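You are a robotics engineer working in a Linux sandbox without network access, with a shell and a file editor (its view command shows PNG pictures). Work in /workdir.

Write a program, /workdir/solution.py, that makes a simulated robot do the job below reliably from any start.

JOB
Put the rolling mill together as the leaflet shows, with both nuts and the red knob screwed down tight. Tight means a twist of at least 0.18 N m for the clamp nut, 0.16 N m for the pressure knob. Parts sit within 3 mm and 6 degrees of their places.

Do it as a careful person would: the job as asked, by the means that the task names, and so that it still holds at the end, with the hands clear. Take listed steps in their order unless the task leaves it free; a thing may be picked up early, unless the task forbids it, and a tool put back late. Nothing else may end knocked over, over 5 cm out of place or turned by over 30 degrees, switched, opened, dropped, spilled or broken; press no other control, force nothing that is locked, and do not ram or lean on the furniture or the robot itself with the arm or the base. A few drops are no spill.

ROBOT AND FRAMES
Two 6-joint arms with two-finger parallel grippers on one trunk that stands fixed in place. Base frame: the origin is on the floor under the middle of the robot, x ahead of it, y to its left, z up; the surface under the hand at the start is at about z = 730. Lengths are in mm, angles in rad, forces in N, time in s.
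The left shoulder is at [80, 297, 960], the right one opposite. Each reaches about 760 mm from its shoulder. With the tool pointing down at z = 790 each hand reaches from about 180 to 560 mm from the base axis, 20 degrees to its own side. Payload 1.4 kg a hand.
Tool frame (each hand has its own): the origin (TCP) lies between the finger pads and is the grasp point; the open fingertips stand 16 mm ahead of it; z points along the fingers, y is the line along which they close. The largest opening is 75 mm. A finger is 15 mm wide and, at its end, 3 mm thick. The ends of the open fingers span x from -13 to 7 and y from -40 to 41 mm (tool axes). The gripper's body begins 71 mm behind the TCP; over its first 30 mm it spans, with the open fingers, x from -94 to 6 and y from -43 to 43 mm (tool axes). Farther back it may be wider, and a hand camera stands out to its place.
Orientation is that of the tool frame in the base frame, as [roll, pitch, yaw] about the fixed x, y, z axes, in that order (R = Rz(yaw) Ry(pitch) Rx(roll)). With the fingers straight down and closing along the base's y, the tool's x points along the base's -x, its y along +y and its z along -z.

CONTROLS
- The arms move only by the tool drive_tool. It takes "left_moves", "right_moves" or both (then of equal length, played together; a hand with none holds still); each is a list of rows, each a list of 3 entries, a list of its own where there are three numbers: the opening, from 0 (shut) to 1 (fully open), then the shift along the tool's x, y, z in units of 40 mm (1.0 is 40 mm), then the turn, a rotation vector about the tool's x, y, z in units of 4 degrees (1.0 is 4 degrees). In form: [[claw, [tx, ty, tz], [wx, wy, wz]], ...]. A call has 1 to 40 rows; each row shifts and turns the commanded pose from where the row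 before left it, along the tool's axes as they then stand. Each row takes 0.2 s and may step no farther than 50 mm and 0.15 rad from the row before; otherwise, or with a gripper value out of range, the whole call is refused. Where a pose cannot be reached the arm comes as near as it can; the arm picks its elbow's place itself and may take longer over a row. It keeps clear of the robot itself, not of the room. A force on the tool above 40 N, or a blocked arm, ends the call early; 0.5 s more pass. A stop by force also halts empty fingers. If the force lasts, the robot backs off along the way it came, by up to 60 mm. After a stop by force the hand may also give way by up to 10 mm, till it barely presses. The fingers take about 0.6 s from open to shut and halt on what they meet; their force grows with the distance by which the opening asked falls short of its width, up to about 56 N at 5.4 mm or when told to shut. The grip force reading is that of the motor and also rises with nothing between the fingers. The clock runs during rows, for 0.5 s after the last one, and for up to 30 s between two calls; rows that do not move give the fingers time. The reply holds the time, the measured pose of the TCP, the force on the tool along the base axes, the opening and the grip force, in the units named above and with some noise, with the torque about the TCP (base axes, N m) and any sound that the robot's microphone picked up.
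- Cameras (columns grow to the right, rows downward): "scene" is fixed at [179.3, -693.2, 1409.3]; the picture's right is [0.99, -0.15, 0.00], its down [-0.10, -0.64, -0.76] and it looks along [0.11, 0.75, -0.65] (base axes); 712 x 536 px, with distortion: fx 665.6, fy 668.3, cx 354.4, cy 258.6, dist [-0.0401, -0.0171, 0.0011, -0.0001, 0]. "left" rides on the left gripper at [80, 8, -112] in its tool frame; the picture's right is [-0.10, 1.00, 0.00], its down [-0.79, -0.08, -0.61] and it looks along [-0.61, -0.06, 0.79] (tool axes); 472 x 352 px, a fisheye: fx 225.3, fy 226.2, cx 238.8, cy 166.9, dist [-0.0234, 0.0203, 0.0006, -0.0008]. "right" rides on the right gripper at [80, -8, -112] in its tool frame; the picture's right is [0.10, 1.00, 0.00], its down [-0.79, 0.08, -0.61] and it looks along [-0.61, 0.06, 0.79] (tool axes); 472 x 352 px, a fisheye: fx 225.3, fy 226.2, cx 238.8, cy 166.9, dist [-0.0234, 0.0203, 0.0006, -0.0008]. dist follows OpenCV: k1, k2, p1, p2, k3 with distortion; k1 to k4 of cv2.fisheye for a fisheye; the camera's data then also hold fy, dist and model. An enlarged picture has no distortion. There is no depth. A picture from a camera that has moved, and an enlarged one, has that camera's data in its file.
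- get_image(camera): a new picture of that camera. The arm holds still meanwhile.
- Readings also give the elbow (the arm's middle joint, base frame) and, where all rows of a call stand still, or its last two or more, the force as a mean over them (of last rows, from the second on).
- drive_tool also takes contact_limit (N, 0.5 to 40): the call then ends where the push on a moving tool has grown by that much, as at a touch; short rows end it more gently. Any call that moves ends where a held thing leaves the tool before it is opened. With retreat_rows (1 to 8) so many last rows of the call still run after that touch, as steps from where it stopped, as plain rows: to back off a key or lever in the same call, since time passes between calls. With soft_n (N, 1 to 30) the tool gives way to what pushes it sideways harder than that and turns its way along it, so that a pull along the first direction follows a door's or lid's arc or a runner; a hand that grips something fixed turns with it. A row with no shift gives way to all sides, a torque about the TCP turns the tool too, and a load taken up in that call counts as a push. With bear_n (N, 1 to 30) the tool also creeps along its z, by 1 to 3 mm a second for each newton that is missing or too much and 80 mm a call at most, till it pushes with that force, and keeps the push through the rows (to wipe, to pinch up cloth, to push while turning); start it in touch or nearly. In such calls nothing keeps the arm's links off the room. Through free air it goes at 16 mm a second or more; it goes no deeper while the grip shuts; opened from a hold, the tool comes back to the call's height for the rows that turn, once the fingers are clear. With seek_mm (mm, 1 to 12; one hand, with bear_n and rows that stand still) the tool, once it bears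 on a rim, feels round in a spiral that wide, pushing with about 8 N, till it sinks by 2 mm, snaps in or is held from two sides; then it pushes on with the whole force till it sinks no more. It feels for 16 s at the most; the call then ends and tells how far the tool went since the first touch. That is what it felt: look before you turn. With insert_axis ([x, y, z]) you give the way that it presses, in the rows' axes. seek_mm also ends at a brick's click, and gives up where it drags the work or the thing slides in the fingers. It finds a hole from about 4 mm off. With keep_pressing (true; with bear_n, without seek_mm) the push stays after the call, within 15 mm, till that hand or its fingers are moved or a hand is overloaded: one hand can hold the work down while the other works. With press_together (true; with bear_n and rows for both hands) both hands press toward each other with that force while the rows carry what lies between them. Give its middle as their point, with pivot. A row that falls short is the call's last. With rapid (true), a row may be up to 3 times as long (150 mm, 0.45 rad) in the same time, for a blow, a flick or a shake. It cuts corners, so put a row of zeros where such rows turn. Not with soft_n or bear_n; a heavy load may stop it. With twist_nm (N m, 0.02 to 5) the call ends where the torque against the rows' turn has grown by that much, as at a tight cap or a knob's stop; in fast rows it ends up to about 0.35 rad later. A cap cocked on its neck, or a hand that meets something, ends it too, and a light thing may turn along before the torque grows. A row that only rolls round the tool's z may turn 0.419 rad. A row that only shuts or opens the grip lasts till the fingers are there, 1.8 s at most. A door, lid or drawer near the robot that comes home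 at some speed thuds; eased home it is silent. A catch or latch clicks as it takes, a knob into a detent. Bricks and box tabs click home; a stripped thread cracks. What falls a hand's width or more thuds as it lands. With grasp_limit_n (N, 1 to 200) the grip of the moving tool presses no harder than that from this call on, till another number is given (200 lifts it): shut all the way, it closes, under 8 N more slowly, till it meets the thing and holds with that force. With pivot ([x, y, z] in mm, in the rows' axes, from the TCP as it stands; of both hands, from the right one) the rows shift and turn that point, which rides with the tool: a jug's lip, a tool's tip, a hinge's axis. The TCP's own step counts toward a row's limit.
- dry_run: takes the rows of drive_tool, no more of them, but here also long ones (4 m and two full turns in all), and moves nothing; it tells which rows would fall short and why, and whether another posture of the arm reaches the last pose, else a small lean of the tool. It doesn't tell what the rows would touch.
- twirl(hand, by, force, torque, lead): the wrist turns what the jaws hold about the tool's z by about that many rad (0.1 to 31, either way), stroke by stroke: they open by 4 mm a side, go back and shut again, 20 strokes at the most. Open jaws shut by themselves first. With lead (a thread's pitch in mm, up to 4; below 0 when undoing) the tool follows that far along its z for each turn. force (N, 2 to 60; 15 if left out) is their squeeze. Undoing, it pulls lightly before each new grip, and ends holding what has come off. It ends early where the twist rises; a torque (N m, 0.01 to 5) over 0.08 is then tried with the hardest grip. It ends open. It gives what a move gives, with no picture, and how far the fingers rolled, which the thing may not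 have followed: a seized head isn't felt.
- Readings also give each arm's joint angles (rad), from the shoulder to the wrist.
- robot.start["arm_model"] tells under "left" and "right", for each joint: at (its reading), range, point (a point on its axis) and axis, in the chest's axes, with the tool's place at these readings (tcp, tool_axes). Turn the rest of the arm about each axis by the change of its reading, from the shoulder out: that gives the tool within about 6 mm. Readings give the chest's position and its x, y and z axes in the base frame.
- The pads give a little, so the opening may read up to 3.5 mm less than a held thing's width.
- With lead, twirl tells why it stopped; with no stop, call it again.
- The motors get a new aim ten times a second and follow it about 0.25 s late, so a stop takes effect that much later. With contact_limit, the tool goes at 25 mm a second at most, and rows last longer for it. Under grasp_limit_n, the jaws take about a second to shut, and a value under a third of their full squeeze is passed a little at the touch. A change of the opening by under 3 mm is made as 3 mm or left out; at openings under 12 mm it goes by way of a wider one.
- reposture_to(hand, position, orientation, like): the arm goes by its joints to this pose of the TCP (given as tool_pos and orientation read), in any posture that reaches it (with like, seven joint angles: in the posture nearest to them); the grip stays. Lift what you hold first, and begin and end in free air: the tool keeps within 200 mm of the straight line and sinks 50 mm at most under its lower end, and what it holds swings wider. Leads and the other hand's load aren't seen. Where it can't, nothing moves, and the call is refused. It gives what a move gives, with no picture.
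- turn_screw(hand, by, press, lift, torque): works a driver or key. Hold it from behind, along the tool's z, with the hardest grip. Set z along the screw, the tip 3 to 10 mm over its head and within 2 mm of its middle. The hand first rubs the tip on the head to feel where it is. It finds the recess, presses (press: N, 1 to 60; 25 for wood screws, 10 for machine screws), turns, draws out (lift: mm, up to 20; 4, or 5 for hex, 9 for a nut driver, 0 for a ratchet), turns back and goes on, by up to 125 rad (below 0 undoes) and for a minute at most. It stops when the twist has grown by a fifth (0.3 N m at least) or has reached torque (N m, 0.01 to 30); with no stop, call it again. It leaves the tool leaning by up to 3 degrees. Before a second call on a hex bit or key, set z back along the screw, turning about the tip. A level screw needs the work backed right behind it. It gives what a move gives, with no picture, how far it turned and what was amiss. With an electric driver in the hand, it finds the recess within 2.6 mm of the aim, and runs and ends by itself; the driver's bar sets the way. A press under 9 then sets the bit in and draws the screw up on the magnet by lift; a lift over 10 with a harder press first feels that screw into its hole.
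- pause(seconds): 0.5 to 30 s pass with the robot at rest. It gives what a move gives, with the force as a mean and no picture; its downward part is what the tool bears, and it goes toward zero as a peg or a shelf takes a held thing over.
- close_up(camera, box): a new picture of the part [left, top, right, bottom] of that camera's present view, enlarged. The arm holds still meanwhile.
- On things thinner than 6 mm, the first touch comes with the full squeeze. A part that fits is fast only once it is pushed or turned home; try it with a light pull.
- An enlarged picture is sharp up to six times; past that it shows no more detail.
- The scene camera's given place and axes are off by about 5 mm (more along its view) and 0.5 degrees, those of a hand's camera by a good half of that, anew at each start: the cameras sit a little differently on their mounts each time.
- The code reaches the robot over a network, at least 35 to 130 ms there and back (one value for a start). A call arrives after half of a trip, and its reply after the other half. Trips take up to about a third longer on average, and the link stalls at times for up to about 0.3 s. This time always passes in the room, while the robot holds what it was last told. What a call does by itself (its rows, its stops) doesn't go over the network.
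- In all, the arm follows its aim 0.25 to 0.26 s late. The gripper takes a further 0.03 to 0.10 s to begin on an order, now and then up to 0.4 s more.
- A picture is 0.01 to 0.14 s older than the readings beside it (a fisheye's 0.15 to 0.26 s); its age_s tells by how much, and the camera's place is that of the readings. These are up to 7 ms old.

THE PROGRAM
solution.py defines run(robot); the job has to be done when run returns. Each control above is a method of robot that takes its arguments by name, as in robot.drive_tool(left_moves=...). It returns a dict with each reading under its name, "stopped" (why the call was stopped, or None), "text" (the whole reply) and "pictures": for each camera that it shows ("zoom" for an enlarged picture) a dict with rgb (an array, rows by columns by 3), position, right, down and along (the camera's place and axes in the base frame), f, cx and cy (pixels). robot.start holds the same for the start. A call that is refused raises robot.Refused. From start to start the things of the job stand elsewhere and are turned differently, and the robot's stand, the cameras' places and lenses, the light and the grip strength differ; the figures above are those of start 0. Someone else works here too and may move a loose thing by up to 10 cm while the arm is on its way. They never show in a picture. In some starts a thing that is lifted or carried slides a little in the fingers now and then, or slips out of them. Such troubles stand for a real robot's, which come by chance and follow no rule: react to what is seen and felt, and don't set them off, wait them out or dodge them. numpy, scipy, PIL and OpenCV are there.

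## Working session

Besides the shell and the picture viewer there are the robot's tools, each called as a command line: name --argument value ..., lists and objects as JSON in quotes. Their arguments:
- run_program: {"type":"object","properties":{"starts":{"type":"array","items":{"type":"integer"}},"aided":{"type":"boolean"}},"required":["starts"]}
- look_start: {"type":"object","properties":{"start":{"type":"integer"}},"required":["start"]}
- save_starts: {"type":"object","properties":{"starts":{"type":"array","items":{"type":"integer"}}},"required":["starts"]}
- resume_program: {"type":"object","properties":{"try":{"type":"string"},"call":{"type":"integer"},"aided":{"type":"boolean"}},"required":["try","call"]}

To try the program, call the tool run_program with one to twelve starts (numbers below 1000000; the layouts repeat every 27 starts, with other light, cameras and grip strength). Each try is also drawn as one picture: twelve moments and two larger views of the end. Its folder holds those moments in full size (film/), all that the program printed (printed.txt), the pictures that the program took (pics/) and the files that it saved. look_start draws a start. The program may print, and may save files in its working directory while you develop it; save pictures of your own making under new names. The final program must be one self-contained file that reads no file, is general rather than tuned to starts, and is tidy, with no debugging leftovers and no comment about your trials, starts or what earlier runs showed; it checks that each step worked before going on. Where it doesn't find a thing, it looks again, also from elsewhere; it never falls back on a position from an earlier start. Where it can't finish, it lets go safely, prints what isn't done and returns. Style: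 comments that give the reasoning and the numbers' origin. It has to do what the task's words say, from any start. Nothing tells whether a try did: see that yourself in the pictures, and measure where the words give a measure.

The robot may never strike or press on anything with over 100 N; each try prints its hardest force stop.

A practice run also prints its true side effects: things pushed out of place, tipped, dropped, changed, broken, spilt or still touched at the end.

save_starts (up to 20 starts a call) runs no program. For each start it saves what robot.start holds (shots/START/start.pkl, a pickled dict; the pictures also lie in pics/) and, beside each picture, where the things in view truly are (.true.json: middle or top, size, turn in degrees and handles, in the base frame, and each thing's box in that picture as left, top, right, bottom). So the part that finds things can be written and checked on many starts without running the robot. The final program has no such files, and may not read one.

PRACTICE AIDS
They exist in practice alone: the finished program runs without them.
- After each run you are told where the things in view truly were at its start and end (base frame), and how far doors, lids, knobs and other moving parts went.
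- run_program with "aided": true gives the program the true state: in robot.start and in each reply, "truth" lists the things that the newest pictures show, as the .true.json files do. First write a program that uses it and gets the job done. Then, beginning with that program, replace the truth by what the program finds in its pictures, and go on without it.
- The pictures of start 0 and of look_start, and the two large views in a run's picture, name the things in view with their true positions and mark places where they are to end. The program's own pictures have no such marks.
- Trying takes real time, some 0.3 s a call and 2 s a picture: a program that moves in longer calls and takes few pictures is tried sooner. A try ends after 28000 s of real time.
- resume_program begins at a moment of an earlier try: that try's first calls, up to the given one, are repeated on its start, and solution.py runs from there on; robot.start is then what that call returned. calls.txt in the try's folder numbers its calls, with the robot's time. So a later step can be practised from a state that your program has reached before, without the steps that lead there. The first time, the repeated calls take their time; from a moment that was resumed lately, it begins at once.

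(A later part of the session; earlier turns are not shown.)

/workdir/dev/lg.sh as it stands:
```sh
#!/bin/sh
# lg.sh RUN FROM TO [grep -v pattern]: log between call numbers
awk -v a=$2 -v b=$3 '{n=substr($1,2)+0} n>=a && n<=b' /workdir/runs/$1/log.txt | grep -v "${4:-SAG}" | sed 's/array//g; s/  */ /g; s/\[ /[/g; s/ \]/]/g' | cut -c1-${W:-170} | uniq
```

run_program --starts '[86,87,89,90,91,97,98,104]'

```text
start 86: the program ran to its end; ended at 3038 s after 1335 calls; force stops 0; side effects: none; picture: runs/033_start86/film.png
truly, at the start (base frame, mm): short bearing block middle [461.0, 321.0, 745.0], turned 151.0 degrees; short bearing block middle [554.0, 397.0, 739.0], turned 110.0 degrees; tall bearing block middle [365.0, -22.0, 756.0], turned 93.0 degrees; tall bearing block middle [495.0, 91.0, 756.0], turned 76.0 degrees; plain roller middle [369.0, 272.0, 756.0], turned 116.0 degrees; dimpled roller middle [461.0, 196.0, 756.0], turned -90.0 degrees; pressure yoke middle [392.0, -291.0, 752.0], turned -90.0 degrees; bridge plate middle [466.0, -263.0, 752.0], turned -90.0 degrees; steel gear middle [574.0, -382.0, 747.0], turned 80.0 degrees; steel gear middle [646.0, -348.0, 756.0], turned -77.0 degrees; gear guard middle [410.0, -167.0, 789.0], turned 91.0 degrees; hand wheel middle [537.0, 202.0, 749.0], turned -5.0 degrees; feed rest middle [500.0, -162.0, 770.0], turned 38.0 degrees; clamp nut middle [381.0, -66.0, 746.0], turned -44.0 degrees; clamp nut middle [646.0, 4.0, 746.0], turned -176.0 degrees; pressure knob middle [593.0, -132.0, 752.0], turned -148.0 degrees
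truly, at the end (base frame, mm): short bearing block middle [502.0, -60.0, 788.0], turned 90.0 degrees; tall bearing block middle [502.0, -59.0, 815.0], turned 90.0 degrees; tall bearing block middle [501.0, 29.0, 815.0], turned 90.0 degrees; plain roller middle [502.0, -15.0, 791.0], turned 90.0 degrees; dimpled roller middle [502.0, -26.0, 825.0], turned -90.0 degrees; pressure yoke middle [502.0, -15.0, 845.0], turned -90.0 degrees; bridge plate middle [501.0, -15.0, 866.0], turned -91.0 degrees; steel gear middle [502.0, -79.0, 790.0], turned 90.0 degrees; steel gear middle [502.0, -79.0, 825.0], turned 90.0 degrees; gear guard middle [501.0, -87.0, 801.0], turned -90.0 degrees; hand wheel middle [501.0, 53.0, 790.0], turned -90.0 degrees; feed rest middle [452.0, -15.0, 782.0], turned 90.0 degrees; clamp nut middle [480.0, 29.0, 878.0], turned -176.0 degrees; clamp nut middle [522.0, -59.0, 878.0], turned -46.0 degrees; pressure knob middle [501.0, -15.0, 885.0], turned 128.0 degrees
The mill is together, and its nuts and knob are tight.

start 87: the program ran to its end; ended at 2916 s after 1201 calls; force stops 0; side effects: none; picture: runs/033_start87/film.png
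truly, at the start (base frame, mm): short bearing block middle [386.0, 417.0, 748.0], turned -90.0 degrees; short bearing block middle [519.0, 391.0, 745.0], turned -79.0 degrees; tall bearing block middle [500.0, 516.0, 747.0], turned 127.0 degrees; tall bearing block middle [240.0, 284.0, 756.0], turned -138.0 degrees; plain roller middle [210.0, 135.0, 756.0], turned 89.0 degrees; dimpled roller middle [282.0, 429.0, 756.0], turned -79.0 degrees; pressure yoke middle [234.0, -207.0, 752.0], turned -3.0 degrees; bridge plate middle [316.0, -113.0, 752.0], turned -90.0 degrees; steel gear middle [223.0, -83.0, 756.0], turned -105.0 degrees; steel gear middle [198.0, -34.0, 756.0], turned -127.0 degrees; gear guard middle [486.0, 114.0, 789.0], turned 72.0 degrees; hand wheel middle [444.0, 431.0, 749.0], turned 0.0 degrees; feed rest middle [493.0, 253.0, 770.0], turned -10.0 degrees; clamp nut middle [499.0, -5.0, 746.0], turned -73.0 degrees; clamp nut middle [460.0, -255.0, 737.0], turned -128.0 degrees; pressure knob middle [391.0, -20.0, 754.0], turned -153.0 degrees
truly, at the end (base frame, mm): short bearing block middle [354.0, 178.0, 788.0], turned -90.0 degrees; short bearing block middle [353.0, 89.0, 788.0], turned -90.0 degrees; tall bearing block middle [353.0, 89.0, 815.0], turned 90.0 degrees; tall bearing block middle [353.0, 178.0, 815.0], turned -90.0 degrees; plain roller middle [354.0, 133.0, 791.0], turned 89.0 degrees; dimpled roller middle [353.0, 121.0, 825.0], turned -90.0 degrees; pressure yoke middle [354.0, 134.0, 845.0], turned -90.0 degrees; bridge plate middle [353.0, 134.0, 866.0], turned -91.0 degrees; steel gear middle [353.0, 68.0, 825.0], turned -90.0 degrees; steel gear middle [353.0, 68.0, 790.0], turned 89.0 degrees; gear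 guard middle [353.0, 62.0, 801.0], turned -91.0 degrees; hand wheel middle [354.0, 202.0, 790.0], turned -91.0 degrees; feed rest middle [304.0, 134.0, 782.0], turned -90.0 degrees; clamp nut middle [374.0, 90.0, 878.0], turned -86.0 degrees; clamp nut middle [332.0, 178.0, 878.0], turned 118.0 degrees; pressure knob middle [353.0, 134.0, 885.0], turned -157.0 degrees
the left arm was stopped: stopped in row 9 (left hand): the held thing left the tool; the commanded pose is now the measured one
the fingers did not close squarely on the pressure yoke
The mill is together, and its nuts and knob are tight.

start 89: the program ran to its end; ended at 3586 s after 1496 calls; force stops 0; side effects: none; picture: runs/033_start89/film.png
truly, at the start (base frame, mm): short bearing block middle [416.0, 447.0, 739.0], turned -114.0 degrees; short bearing block middle [320.0, 143.0, 748.0], turned 171.0 degrees; tall bearing block middle [653.0, 307.0, 747.0], turned 59.0 degrees; tall bearing block middle [442.0, 189.0, 756.0], turned -174.0 degrees; plain roller middle [558.0, 95.0, 756.0], turned -73.0 degrees; dimpled roller middle [359.0, 356.0, 756.0], turned 146.0 degrees; pressure yoke middle [329.0, -101.0, 752.0], turned -60.0 degrees; bridge plate middle [416.0, -163.0, 752.0], turned -90.0 degrees; steel gear middle [444.0, -55.0, 756.0], turned -114.0 degrees; steel gear middle [548.0, -222.0, 756.0], turned 2.0 degrees; gear guard middle [519.0, -326.0, 780.0], turned -162.0 degrees; hand wheel middle [594.0, 460.0, 740.0], turned 10.0 degrees; feed rest middle [566.0, 319.0, 770.0], turned -123.0 degrees; clamp nut middle [639.0, -159.0, 737.0], turned -175.0 degrees; clamp nut middle [620.0, -218.0, 742.0], turned -87.0 degrees; pressure knob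 middle [605.0, -293.0, 743.0], turned -123.0 degrees
truly, at the end (base frame, mm): short bearing block middle [452.0, 40.0, 788.0], turned -90.0 degrees; short bearing block middle [452.0, 128.0, 788.0], turned -90.0 degrees; tall bearing block middle [452.0, 129.0, 815.0], turned 90.0 degrees; tall bearing block middle [452.0, 40.0, 815.0], turned -90.0 degrees; plain roller middle [453.0, 85.0, 791.0], turned -90.0 degrees; dimpled roller middle [452.0, 74.0, 825.0], turned -89.0 degrees; pressure yoke middle [452.0, 85.0, 845.0], turned -90.0 degrees; bridge plate middle [452.0, 84.0, 866.0], turned -90.0 degrees; steel gear middle [453.0, 18.0, 790.0], turned -90.0 degrees; steel gear middle [453.0, 20.0, 825.0], turned 90.0 degrees; gear guard middle [452.0, 13.0, 801.0], turned -90.0 degrees; hand wheel middle [452.0, 153.0, 790.0], turned -90.0 degrees; feed rest middle [403.0, 84.0, 782.0], turned -90.0 degrees; clamp nut middle [473.0, 40.0, 878.0], turned -146.0 degrees; clamp nut middle [431.0, 128.0, 878.0], turned -137.0 degrees; pressure knob middle [452.0, 84.0, 885.0], turned -176.0 degrees
the hand did not get round the dimpled roller
the gear guard does not go in
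the gear guard does not go in
The mill is together, and its nuts and knob are tight.

start 90: the program ran to its end; ended at 3092 s after 1233 calls; force stops 0; side effects: none; picture: runs/033_start90/film.png
truly, at the start (base frame, mm): short bearing block middle [360.0, 389.0, 748.0], turned -27.0 degrees; short bearing block middle [307.0, -58.0, 748.0], turned 159.0 degrees; tall bearing block middle [583.0, 278.0, 742.0], turned -41.0 degrees; tall bearing block middle [459.0, 373.0, 756.0], turned 123.0 degrees; plain roller middle [382.0, 246.0, 756.0], turned 40.0 degrees; dimpled roller middle [277.0, 50.0, 756.0], turned 87.0 degrees; pressure yoke middle [272.0, -208.0, 752.0], turned 94.0 degrees; bridge plate middle [366.0, -163.0, 752.0], turned -90.0 degrees; steel gear middle [247.0, -95.0, 756.0], turned -26.0 degrees; steel gear middle [475.0, 10.0, 756.0], turned -1.0 degrees; gear guard middle [548.0, -14.0, 753.0], turned 124.0 degrees; hand wheel middle [549.0, 462.0, 740.0], turned 100.0 degrees; feed rest middle [405.0, -60.0, 770.0], turned -171.0 degrees; clamp nut middle [477.0, -70.0, 747.0], turned 110.0 degrees; clamp nut middle [515.0, 189.0, 746.0], turned -19.0 degrees; pressure knob middle [516.0, -296.0, 743.0], turned 46.0 degrees
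truly, at the end (base frame, mm): short bearing block middle [401.0, 128.0, 788.0], turned -90.0 degrees; short bearing block middle [401.0, 40.0, 788.0], turned 90.0 degrees; tall bearing block middle [401.0, 128.0, 815.0], turned -90.0 degrees; tall bearing block middle [401.0, 40.0, 815.0], turned 90.0 degrees; plain roller middle [401.0, 83.0, 791.0], turned -90.0 degrees; dimpled roller middle [401.0, 74.0, 825.0], turned -90.0 degrees; pressure yoke middle [401.0, 84.0, 845.0], turned 90.0 degrees; bridge plate middle [401.0, 83.0, 866.0], turned -90.0 degrees; steel gear middle [400.0, 20.0, 825.0], turned -90.0 degrees; gear guard middle [401.0, 12.0, 801.0], turned -90.0 degrees; hand wheel middle [401.0, 151.0, 790.0], turned -90.0 degrees; feed rest middle [352.0, 84.0, 782.0], turned -90.0 degrees; clamp nut middle [380.0, 128.0, 878.0], turned -110.0 degrees; clamp nut middle [422.0, 40.0, 878.0], turned 143.0 degrees; pressure knob middle [401.0, 83.0, 885.0], turned 170.0 degrees
the hand did not get round the clamp nut
The mill is together, and its nuts and knob are tight.

start 91: the program ran to its end; ended at 2609 s after 1121 calls; force stops 0; side effects: none; picture: runs/033_start91/film.png
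truly, at the start (base frame, mm): short bearing block middle [483.0, 500.0, 748.0], turned 31.0 degrees; short bearing block middle [599.0, 494.0, 748.0], turned -64.0 degrees; tall bearing block middle [637.0, 293.0, 747.0], turned -34.0 degrees; tall bearing block middle [377.0, 291.0, 756.0], turned 77.0 degrees; plain roller middle [301.0, 479.0, 756.0], turned -103.0 degrees; dimpled roller middle [487.0, 355.0, 756.0], turned -176.0 degrees; pressure yoke middle [289.0, -13.0, 750.0], turned -91.0 degrees; bridge plate middle [416.0, -63.0, 752.0], turned -90.0 degrees; steel gear middle [437.0, 287.0, 756.0], turned 148.0 degrees; steel gear middle [596.0, -111.0, 756.0], turned -173.0 degrees; gear guard middle [656.0, 208.0, 756.0], turned -44.0 degrees; hand wheel middle [307.0, 300.0, 749.0], turned -17.0 degrees; feed rest middle [329.0, 171.0, 770.0], turned 111.0 degrees; clamp nut middle [641.0, -141.0, 737.0], turned -78.0 degrees; clamp nut middle [547.0, -136.0, 746.0], turned -114.0 degrees; pressure knob middle [311.0, -244.0, 743.0], turned 73.0 degrees
truly, at the end (base frame, mm): short bearing block middle [453.0, 228.0, 788.0], turned 90.0 degrees; tall bearing block middle [453.0, 228.0, 815.0], turned -91.0 degrees; tall bearing block middle [452.0, 140.0, 815.0], turned 90.0 degrees; plain roller middle [453.0, 185.0, 791.0], turned 90.0 degrees; dimpled roller middle [452.0, 174.0, 825.0], turned -90.0 degrees; pressure yoke middle [453.0, 184.0, 845.0], turned -90.0 degrees; bridge plate middle [452.0, 184.0, 866.0], turned -90.0 degrees; steel gear middle [453.0, 120.0, 790.0], turned 90.0 degrees; steel gear middle [452.0, 120.0, 825.0], turned -90.0 degrees; gear guard middle [452.0, 113.0, 801.0], turned -90.0 degrees; hand wheel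 middle [453.0, 252.0, 790.0], turned -90.0 degrees; feed rest middle [404.0, 184.0, 782.0], turned 91.0 degrees; clamp nut middle [473.0, 140.0, 878.0], turned -59.0 degrees; clamp nut middle [432.0, 228.0, 878.0], turned -67.0 degrees; pressure knob middle [452.0, 184.0, 885.0], turned -125.0 degrees
The mill is together, and its nuts and knob are tight.

start 97: the program ran to its end; ended at 3460 s after 1442 calls; force stops 0; side effects: none; picture: runs/033_start97/film.png
truly, at the start (base frame, mm): short bearing block middle [469.0, 433.0, 742.0], turned 91.0 degrees; short bearing block middle [627.0, 414.0, 746.0], turned 155.0 degrees; tall bearing block middle [545.0, 212.0, 756.0], turned -16.0 degrees; tall bearing block middle [318.0, 346.0, 742.0], turned -11.0 degrees; plain roller middle [376.0, 220.0, 756.0], turned 86.0 degrees; dimpled roller middle [461.0, 296.0, 756.0], turned -90.0 degrees; pressure yoke middle [360.0, -133.0, 752.0], turned 59.0 degrees; bridge plate middle [466.0, -163.0, 752.0], turned -90.0 degrees; steel gear middle [350.0, -223.0, 756.0], turned -41.0 degrees; steel gear middle [594.0, 38.0, 756.0], turned 18.0 degrees; gear guard middle [689.0, -3.0, 780.0], turned -172.0 degrees; hand wheel middle [531.0, 351.0, 749.0], turned -2.0 degrees; feed rest middle [358.0, 65.0, 770.0], turned -43.0 degrees; clamp nut middle [559.0, -219.0, 746.0], turned -170.0 degrees; clamp nut middle [589.0, 148.0, 746.0], turned -149.0 degrees; pressure knob middle [543.0, -286.0, 746.0], turned -90.0 degrees
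truly, at the end (base frame, mm): short bearing block middle [502.0, 128.0, 788.0], turned 90.0 degrees; tall bearing block middle [502.0, 39.0, 815.0], turned 90.0 degrees; tall bearing block middle [502.0, 128.0, 815.0], turned 90.0 degrees; plain roller middle [502.0, 83.0, 791.0], turned 90.0 degrees; dimpled roller middle [502.0, 73.0, 825.0], turned -90.0 degrees; pressure yoke middle [502.0, 84.0, 845.0], turned 90.0 degrees; bridge plate middle [502.0, 84.0, 866.0], turned -90.0 degrees; steel gear middle [501.0, 18.0, 790.0], turned 90.0 degrees; steel gear middle [502.0, 20.0, 825.0], turned 90.0 degrees; gear guard middle [502.0, 12.0, 801.0], turned -90.0 degrees; hand wheel middle [502.0, 151.0, 790.0], turned -90.0 degrees; feed rest middle [453.0, 84.0, 782.0], turned -90.0 degrees; clamp nut middle [481.0, 128.0, 878.0], turned 159.0 degrees; clamp nut middle [523.0, 40.0, 878.0], turned -40.0 degrees; pressure knob middle [502.0, 84.0, 885.0], turned -124.0 degrees
the left arm was stopped: stopped in row 6 (left hand): the held thing left the tool; the commanded pose is now the measured one
the left arm was stopped: stopped in row 10 (left hand): the held thing left the tool; the commanded pose is now the measured one
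the tall bearing block is not where it was
the right arm was stopped: stopped in row 8 (right hand): the held thing left the tool; the commanded pose is now the measured one
the hand did not get round the clamp nut
the right arm was stopped: stopped in row 7 (right hand): the held thing left the tool; the commanded pose is now the measured one
The mill is together, and its nuts and knob are tight.

start 98: the program ran to its end; ended at 2986 s after 1211 calls; force stops 0; side effects: none; picture: runs/033_start98/film.png
truly, at the start (base frame, mm): short bearing block middle [399.0, 383.0, 748.0], turned 19.0 degrees; short bearing block middle [541.0, -15.0, 748.0], turned 6.0 degrees; tall bearing block middle [631.0, 323.0, 747.0], turned 147.0 degrees; tall bearing block middle [457.0, 231.0, 756.0], turned -133.0 degrees; plain roller middle [262.0, 360.0, 756.0], turned 110.0 degrees; dimpled roller middle [380.0, 262.0, 756.0], turned 92.0 degrees; pressure yoke middle [267.0, -237.0, 748.0], turned -138.0 degrees; bridge plate middle [366.0, -163.0, 752.0], turned -90.0 degrees; steel gear middle [252.0, -52.0, 756.0], turned 48.0 degrees; steel gear middle [571.0, 71.0, 747.0], turned 173.0 degrees; gear guard middle [387.0, -154.0, 771.0], turned -160.0 degrees; hand wheel middle [627.0, 431.0, 740.0], turned -50.0 degrees; feed rest middle [554.0, 297.0, 770.0], turned -4.0 degrees; clamp nut middle [575.0, -196.0, 737.0], turned 67.0 degrees; clamp nut middle [306.0, -134.0, 746.0], turned -173.0 degrees; pressure knob middle [568.0, -101.0, 746.0], turned -112.0 degrees
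truly, at the end (base frame, mm): short bearing block middle [401.0, 128.0, 788.0], turned 90.0 degrees; tall bearing block middle [401.0, 128.0, 815.0], turned 90.0 degrees; tall bearing block middle [401.0, 40.0, 815.0], turned -90.0 degrees; plain roller middle [401.0, 83.0, 791.0], turned -90.0 degrees; dimpled roller middle [401.0, 73.0, 825.0], turned -90.0 degrees; pressure yoke middle [401.0, 84.0, 845.0], turned -90.0 degrees; bridge plate middle [401.0, 84.0, 866.0], turned -90.0 degrees; steel gear middle [401.0, 19.0, 790.0], turned -90.0 degrees; gear guard middle [401.0, 11.0, 801.0], turned -90.0 degrees; feed rest middle [352.0, 84.0, 782.0], turned -90.0 degrees; clamp nut middle [422.0, 40.0, 878.0], turned 114.0 degrees; clamp nut middle [380.0, 128.0, 878.0], turned 5.0 degrees; pressure knob middle [401.0, 84.0, 885.0], turned 151.0 degrees
the tall bearing block is not where it was
the hand did not get round the steel gear
The mill is together, and its nuts and knob are tight.

start 104: the program ran to its end; ended at 1734 s after 607 calls; force stops 0; side effects: none; picture: runs/033_start104/film.png
truly, at the start (base frame, mm): short bearing block middle [486.0, 351.0, 748.0], turned -27.0 degrees; short bearing block middle [543.0, 129.0, 748.0], turned 60.0 degrees; tall bearing block middle [476.0, 136.0, 756.0], turned -66.0 degrees; tall bearing block middle [333.0, 137.0, 756.0], turned 166.0 degrees; plain roller middle [343.0, 257.0, 756.0], turned -90.0 degrees; dimpled roller middle [474.0, 243.0, 756.0], turned -9.0 degrees; pressure yoke middle [326.0, -306.0, 748.0], turned 170.0 degrees; bridge plate middle [416.0, -213.0, 752.0], turned -90.0 degrees; steel gear middle [627.0, -193.0, 747.0], turned 170.0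 degrees; steel gear middle [318.0, -29.0, 756.0], turned 129.0 degrees; gear guard middle [544.0, -45.0, 789.0], turned 171.0 degrees; hand wheel middle [675.0, 349.0, 740.0], turned 73.0 degrees; feed rest middle [633.0, 5.0, 761.0], turned -84.0 degrees; clamp nut middle [283.0, -102.0, 742.0], turned -90.0 degrees; clamp nut middle [428.0, -382.0, 737.0], turned 51.0 degrees; pressure knob middle [351.0, -210.0, 752.0], turned -76.0 degrees
truly, at the end (base frame, mm): short bearing block middle [347.0, -128.0, 748.0], turned -149.0 degrees; short bearing block middle [543.0, 129.0, 748.0], turned 60.0 degrees; tall bearing block middle [476.0, 136.0, 756.0], turned -66.0 degrees; tall bearing block middle [333.0, 137.0, 756.0], turned 166.0 degrees; plain roller middle [343.0, 257.0, 756.0], turned -90.0 degrees; dimpled roller middle [474.0, 243.0, 756.0], turned -9.0 degrees; pressure yoke middle [326.0, -306.0, 748.0], turned 170.0 degrees; bridge plate middle [416.0, -213.0, 752.0], turned -90.0 degrees; steel gear middle [627.0, -193.0, 747.0], turned 170.0 degrees; steel gear middle [318.0, -29.0, 756.0], turned 129.0 degrees; gear guard middle [544.0, -45.0, 789.0], turned 171.0 degrees; hand wheel middle [675.0, 349.0, 740.0], turned 73.0 degrees; feed rest middle [633.0, 5.0, 761.0], turned -84.0 degrees; clamp nut middle [283.0, -102.0, 742.0], turned -90.0 degrees; clamp nut middle [428.0, -382.0, 737.0], turned 51.0 degrees; pressure knob middle [351.0, -211.0, 752.0], turned -76.0 degrees
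FAILED 0
Not done: short bearing block, short bearing block, plain roller, tall bearing block, tall bearing block, dimpled roller, pressure yoke, steel gear, steel gear, gear guard, hand wheel, feed rest, bridge plate, clamp nut, clamp nut, pressure knob
```

```bash
cd /workdir; grep -h "UNDO" runs/033_start*/log.txt | cut -d' ' -f3- | cut -c1-150; W=230 dev/lg.sh 033_start104 80 200 'SAG\|fit #\|lined\|advance\|inspect #\|bearing\|near\|width'
```

```text
clamp nut 0:-0.25 1:-0.39 3:-0.36 5:-0.30 6:-0.32 8:-0.29 9:-0.27 11:-0.26 15:-0.22 19:-0.16 23:-0.14 27:-0.09 33:-0.11 40:-0.11 45:-0.13
pressure knob 0:-0.32 2:-0.32 3:-0.34 5:-0.34 6:-0.37 8:-0.30 9:-0.34 11:-0.33 15:-0.25 19:-0.22 23:-0.16 27:-0.11 34:-0.10 39:-0.12 46:-0.10
clamp nut 1:-0.32 2:-0.26 3:-0.38 4:-0.35 6:-0.39 7:-0.36 9:-0.37 10:-0.31 15:-0.31 19:-0.24 23:-0.21 27:-0.15 34:-0.11 40:-0.11 45:-0.08
pressure knob 0:-0.25 1:-0.37 2:-0.35 4:-0.35 5:-0.34 7:-0.31 9:-0.28 10:-0.25 15:-0.22 19:-0.20 23:-0.10 28:-0.11 34:-0.08 40:-0.11 46:-0.09
clamp nut 1:-0.23 2:-0.27 3:-0.31 4:-0.37 6:-0.31 8:-0.27 9:-0.32 11:-0.25 15:-0.25 19:-0.20 23:-0.12 28:-0.11 34:-0.09 40:-0.06 46:-0.07
pressure knob 0:-0.27 1:-0.35 3:-0.37 4:-0.32 6:-0.34 7:-0.33 9:-0.32 11:-0.32 14:-0.23 19:-0.21 23:-0.13 28:-0.12 34:-0.13 40:-0.11 46:-0.08
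clamp nut 1:-0.24 2:-0.31 3:-0.23 5:-0.24 6:-0.32 7:-0.34 9:-0.36 10:-0.30 14:-0.30 19:-0.24 23:-0.15 27:-0.13 33:-0.11 40:-0.13 46:-0.06
pressure knob 0:-0.26 1:-0.40 3:-0.40 4:-0.32 6:-0.36 7:-0.35 9:-0.34 10:-0.29 15:-0.27 19:-0.20 23:-0.14 27:-0.09 33:-0.09 40:-0.14 46:-0.12
clamp nut 0:-0.31 2:-0.36 3:-0.36 5:-0.33 6:-0.30 8:-0.30 10:-0.31 11:-0.28 15:-0.20 19:-0.14 23:-0.09 28:-0.10 33:-0.09 40:-0.10 45:-0.08
pressure knob 0:-0.24 1:-0.36 3:-0.32 4:-0.36 6:-0.39 7:-0.27 9:-0.33 11:-0.31 15:-0.25 19:-0.20 23:-0.20 28:-0.12 34:-0.11 40:-0.11 46:-0.10
clamp nut 0:-0.31 1:-0.39 3:-0.36 4:-0.36 6:-0.36 7:-0.34 9:-0.27 11:-0.31 15:-0.25 19:-0.18 23:-0.21 27:-0.30 33:-0.28 39:-0.20 45:-0.17
pressure knob 0:-0.29 1:-0.36 3:-0.37 5:-0.34 6:-0.32 8:-0.32 9:-0.26 11:-0.27 16:-0.20 20:-0.16 24:-0.14 28:-0.14 34:-0.10 40:-0.08 46:-0.10
clamp nut 0:-0.30 2:-0.25 3:-0.27 4:-0.31 6:-0.33 7:-0.38 8:-0.39 10:-0.37 14:-0.34 18:-0.31 23:-0.25 27:-0.14 33:-0.13 40:-0.06 45:-0.07
pressure knob 0:-0.24 1:-0.33 3:-0.30 4:-0.32 6:-0.33 8:-0.28 9:-0.25 11:-0.22 15:-0.21 20:-0.12 24:-0.13 28:-0.10 33:-0.08 40:-0.07 46:-0.12
c87 survey 15 missing ['clamp nut'] 90 343
c87 STEP -1 pressure knob real 343 cpu 64 sim 214 {'drive_tool': 107, 'close_up': 24}
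```

```bash
cd /workdir; wc -l runs/033_start104/log.txt; grep -v 'SAG\|fit #\|lined\|advance\|inspect #\|bearing\|near\|width' runs/033_start104/log.txt | sed 's/array//g; s/  */ /g; s/\[ /[/g' | cut -c1-420 | sed -n '3,24p'
```

```text
402 runs/033_start104/log.txt
c15 cal #3 0.72 [-8.4 -6.7 4. -0.2 0.6 -0.9]
c18 cal #4 0.70 [10.7 -0.9 12.3 -0.6 -1.1 0. ]
c20 cal #5 0.71 [8.1 5.3 -0.4 -0.1 -1.2 -0.2]
c22 cal #6 0.70 [-3.9 -4.1 0.2 0.1 0.9 -0.5]
c24 cal #7 0.71 [2.6 -5.2 1.6 -0.9 -0. -0. ]
c26 cal #8 0.70 [7.5 2.9 2.3 -0.2 -0.6 0.5]
c30 cal #9 0.70 [15.1 -23.4 4.8 -1.6 -0.8 -2.4]
c34 cal #10 0.66 [-3.9 8.4 -4.3 0.5 3.1 0.4]
c38 cal #11 0.71 [-0.7 0.8 -3. -0.5 -0. 0.1]
c41 cal #12 0.69 [0.1 3. -0.3 0.6 0.4 0.2]
c43 cal #13 0.70 [0.9 -0.9 0.6 0.2 0.1 -0.1]
c45 cal #14 0.68 [-1.9 -0. 0.2 -0.1 0.4 0.1]
c47 cal #15 0.65 [-2. 0.8 -1.7 -0.3 0.5 0.3]
c49 cal #16 0.71 [0.7 -1.2 -1.5 -0. -0.2 -0.1]
c87 survey 15 missing ['clamp nut'] 90 343
c87 STEP -1 pressure knob real 343 cpu 64 sim 214 {'drive_tool': 107, 'close_up': 24}
c607 FINISHED 1734.00 2856.78 MB 467
```

```bash
cd /workdir && sed -n '/^class InHand/,$p' src/f_plan.py
```

```text
class InHand:
    """Stands for the first stop when the part is already held: only the last of the grips is open to it."""
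    toll, goal, tips_to = 0.0, False, None

    def __init__(self, arm_number, grips):
        self.cost = np.full((2, 1, len(grips[1])), np.inf, np.float32)
        self.cost[arm_number, 0, -1] = 0
        self.moves = {(arm_number, 0, len(grips[1]) - 1): None}


def best_route(stops, grip_costs, most_legs):
    """Cheapest chain of carries from the first stop to a goal: its cost, and the two moves of each leg.

    Only the chain that looks cheapest is checked against obstacles; that repeats until it stays the cheapest."""
    table = np.array([stop.cost.min(1) for stop in stops])              # stop, arm, grip
    tolls, goals = np.array([stop.toll for stop in stops]), np.array([stop.goal for stop in stops])
    lands = [stops.index(stop.tips_to or stop) for stop in stops]
    for _ in range(20000):
        ahead = np.where(goals, tolls, np.inf)
        tables = []
        for _ in range(most_legs):
            leaving = table + ahead[:, None, None].astype(np.float32)
            leaving[0] = np.inf
            tables.append((leaving.argmin(0), table + leaving.min(0) + grip_costs))
            ahead = np.where(goals, 0, tables[-1][1].min((1, 2))[lands]) + tolls
        if not np.isfinite(ahead[0]):
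            return np.inf, []
        here, legs, unchecked = 0, [], []
        for targets, totals in tables[::-1]:
            if not goals[here]:
                k, grip = np.unravel_index(totals[here].argmin(), totals[here].shape)
                ends = [(i, (k, stops[i].cost[k, :, grip].argmin(), grip)) for i in (here, targets[k, grip])]
                unchecked += [(i, key) for i, key in ends if key not in stops[i].moves]
                here = lands[ends[1][0]]
                legs.append([stops[i].moves.get(key) for i, key in ends])
        if not unchecked:
            return ahead[0], legs
        # The stops at both ends are the cramped ones; sifting them first saves most of the work.
        i, (k, _, grip) = min(unchecked, key=lambda u: 0 < u[0] < len(stops) - 1)
        while (key := (k, stops[i].cost[k, :, grip].argmin(), grip)) not in stops[i].moves and np.isfinite(stops[i].cost[key]):
            stops[i].check(*key)
        table[i, k, grip] = stops[i].cost[k, :, grip].min()
    return np.inf, []
```

```bash
cd /workdir && grep 'route\|found\|STEP' runs/033_start104/log.txt | sed 's/array//g; s/  */ /g; s/\[ /[/g; s/short bearing block/SB/' | cut -c1-330 | sed -n '2,14p;60,64p'
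```

```text
c87 STEP 0 SB real 351 cpu 66 sim 214 {'drive_tool': 107, 'close_up': 24}
c92 found [33. 318. 10.] 41.58 [('SB', ([33., 316., 10.]), ([0., -0., 1.]))] 394
c92 route SB l tilt45 x[-0.3 -0.6 -0.7] w24+22 s0 @[26. 302. 20.] > l tilt45 x[-0.7 0. -0.7] w24+16 s0 @[-16. -44. 59.]
c102 route SB hand > l tilt45 x[0. 0.7 -0.7] w24+22 s0 @[-108. -123. 19.]
c111 route SB l tilt45 x[-0. 0.7 -0.7] w24+22 s0 @[-107. -121. 24.] > l tilt45 x[-0.7 0. -0.7] w24+16 s0 @[-16. -44. 59.]
c122 route SB hand > l tilt45 x[0. 0.7 -0.7] w24+22 s0 @[-108. -123. 21.]
c131 route SB l tilt45 x[-0. 0.7 -0.7] w24+22 s0 @[-107. -124. 24.] > l tilt45 x[-0.7 0. -0.7] w24+16 s0 @[-16. -44. 59.]
c142 route SB hand > l tilt45 x[0. 0.7 -0.7] w24+22 s0 @[-108. -121. 20.]
c154 route SB l tilt46 x[-0. 0.7 -0.7] w24+22 s0 @[-106. -126. 24.] > l tilt45 x[-0.7 0. -0.7] w24+16 s0 @[-16. -44. 59.]
c165 route SB hand > l tilt45 x[-0. 0.7 -0.7] w24+22 s0 @[-108. -121. 21.]
c177 route SB l tilt46 x[-0. 0.7 -0.7] w24+22 s0 @[-106. -126. 25.] > l tilt45 x[-0.7 0. -0.7] w24+16 s0 @[-16. -44. 59.]
c188 route SB hand > l tilt45 x[-0. 0.7 -0.7] w24+22 s0 @[-108. -127. 21.]
c200 route SB l tilt45 x[-0. 0.7 -0.7] w24+22 s0 @[-102. -131. 24.] > l tilt45 x[-0.7 0. -0.7] w24+16 s0 @[-16. -44. 59.]
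```

```bash
cd /workdir && cat dev/st.py | cut -c1-240 | head -20; grep -B3 "route short bearing block hand" runs/033_start104/log.txt | grep "fit #" | head -5; sed -n '/    def arm_clearance/,/^def /p' src/e_room.py; grep -n "^LIMITS" -A2 src/d_robot.py;  sed -n '/^def joint_room/,/^def /p' src/d_robot.py
```

```text
import sys
sys.path.insert(0,'/workdir/dev')
from lib import *
import types
def tell(m): return 'hand' if m is None else '%s tilt%.0f z%s x%s w%.0f+%.0f s%d @%s'%(m.arm.name[0],np.degrees(np.arccos(-m.tool[2,2])),np.round(m.tool[:3,2],1),np.round(m.tool[:3,0],1),m.width,m.opening-m.width,m.slide,m.tool[:3,3].round(
def truth_state(s):
    start=pickle.load(open(f'/workdir/shots/{s}/start.pkl','rb'));shop=Fitter(types.SimpleNamespace(start=start,Refused=RuntimeError));K={k.name:k for k in KIT};T={}
    for f in glob.glob(f'/workdir/shots/{s}/pics/*.true.json'):
        d=json.load(open(f))
        for t in d if isinstance(d,list) else d.get('things',d): T[(t['name'],tuple(t['centre']))]=t
    o=np.array([t['centre'] for t in T.values() if t['name']=='bridge plate'][0])*[1,1,0]+[35,247,739]
    for a in shop.arms:
        a.base=a.usual_base=pose(p=-o);a.q=np.array([0.25*a.side,-0.35,1.35,1.35,0,0]);a.aim=a.reading=forward(a.q,a.side)[0]
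    for t in T.values():
        k=K[t['name']];c=np.array(t['centre'])-o;h=t['foot_top_z'][1]-t['foot_top_z'][0];bb=box(*np.c_[k.shape.low,k.shape.high].ravel())
        Rs=[rot_z(a)@rot_x(t['tilt'])@rot_z(-a) for a in range(0,360,15)];R=rot_z(t['yaw']+90)@min(Rs,key=lambda R:round(abs(np.ptp(bb@R[2])-h)))
        U=pose(R,c-R@k.shape.middle);low=apply(U,k.shape.hull)[:,2].min();g=0 if abs(low)<2 else -9 if abs(low+9)<2 else low
        shop.parts.append(Part(k,shifted(U,(g-low)*Z)))
    shop.scenery=[(TABLE,HERE),(MAT,HERE),(WALL,HERE),(FRAME,HERE),(LEAFLET,pose(p=(275,-10,-9)))]
    return shop,leaflet_steps()
c102 fit #22 0.92 270.84 [ 2.   0.4  0.7  0.  -0.9  0.3]
c122 fit #28 0.86 272.59 [-1.5 -1.1  0.2  0.1  0.5  0.5]
c142 fit #34 0.90 269.33 [-1.6 -2.7 -0.4 -1.4  0.4 -0. ]
c165 fit #40 0.91 292.64 [-1.7 -2.7 -0.2  0.1  0.2 -0.3]
c188 fit #46 0.87 297.23 [-1.7  0.7 -0.5  0.3  0.  -0.2]
    def arm_clearance(self, arm, q, opening, load=None, cap=30.0):
        """Least gap for the whole arm at joint angles q; load is points that ride in the tool frame."""
        T = arm.tool(q)
        centres, radii = gripper_balls(opening)
        cap = self.clearance(apply(T, centres), radii, cap)
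        if q[2] > 1.9 or abs(q[0]) > 0.6:           # only then can the hand be near the robot itself
            cap = min(cap, arm.own_clearance(q, opening))
        if load is not None:
            cap = self.clearance(apply(T, load), cap=cap)
        return self.clearance(*arm.link_balls(q), cap)


def joint_distance(a, b):
8:LIMITS = np.array([[-2.0, -1.536, 0.35, -1.536, -1.536, -2.059], [2.0, 2.059, 3.054, 1.536, 1.536, 2.059]])
9-UPPER_ARM, FOREARM, FOREARM_BEND, WRIST_LINK = 264.0, math.hypot(245, 60), math.atan2(60, 245), 74.1
10-WRIST_TO_TCP = np.array([44, 0, 166.3])
def joint_room(q):
    """Least distance (rad) of any joint from its limits."""
    return np.minimum(q - LIMITS[0], LIMITS[1] - q).min(-1)


# ----------------------------------------------------------------------------------------------
# The gripper, in its tool frame, measured from close-up pictures.  A finger is a wedge; each row
# below is a cut through it: z, least x, most x, inner face and back (from the middle of the pad).
# ----------------------------------------------------------------------------------------------

FINGER_CUTS = np.array([(16, -3, 4.9, -0.3, 2.3), (14.7, -5.3, 6.5, -0.2, 2.8), (-5, -23.2, 6.5, 0.7, 5.8),
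                        (-18, -34.5, 6.5, 1.3, 9.4), (-30, -44.7, 6.5, 1.8, 14.7), (-45, -62.7, 6.5, 2.5, 21),
                        (-55, -94, 6.5, 3, 24.2), (-63, -94, 6.5, 3.3, 24.2)])
GRIPPER_BODY = Shape([box(-94, 6, -43, 43, -101, -71), box(-90, 8, -38, 38, -71, -62)], step=50)


def finger_pieces(side, opening=0.0):
```

```bash
cd /workdir && wc -l src/*.py && cat dev/cfg.json
```

```text
   227 src/a_geom.py
   227 src/b_view.py
   198 src/c_parts.py
   283 src/d_robot.py
   138 src/e_room.py
   289 src/f_find.py
   236 src/f_plan.py
   304 src/g_shop.py
   571 src/h_work.py
  2473 total
{"truth":0,"undo":1}
```

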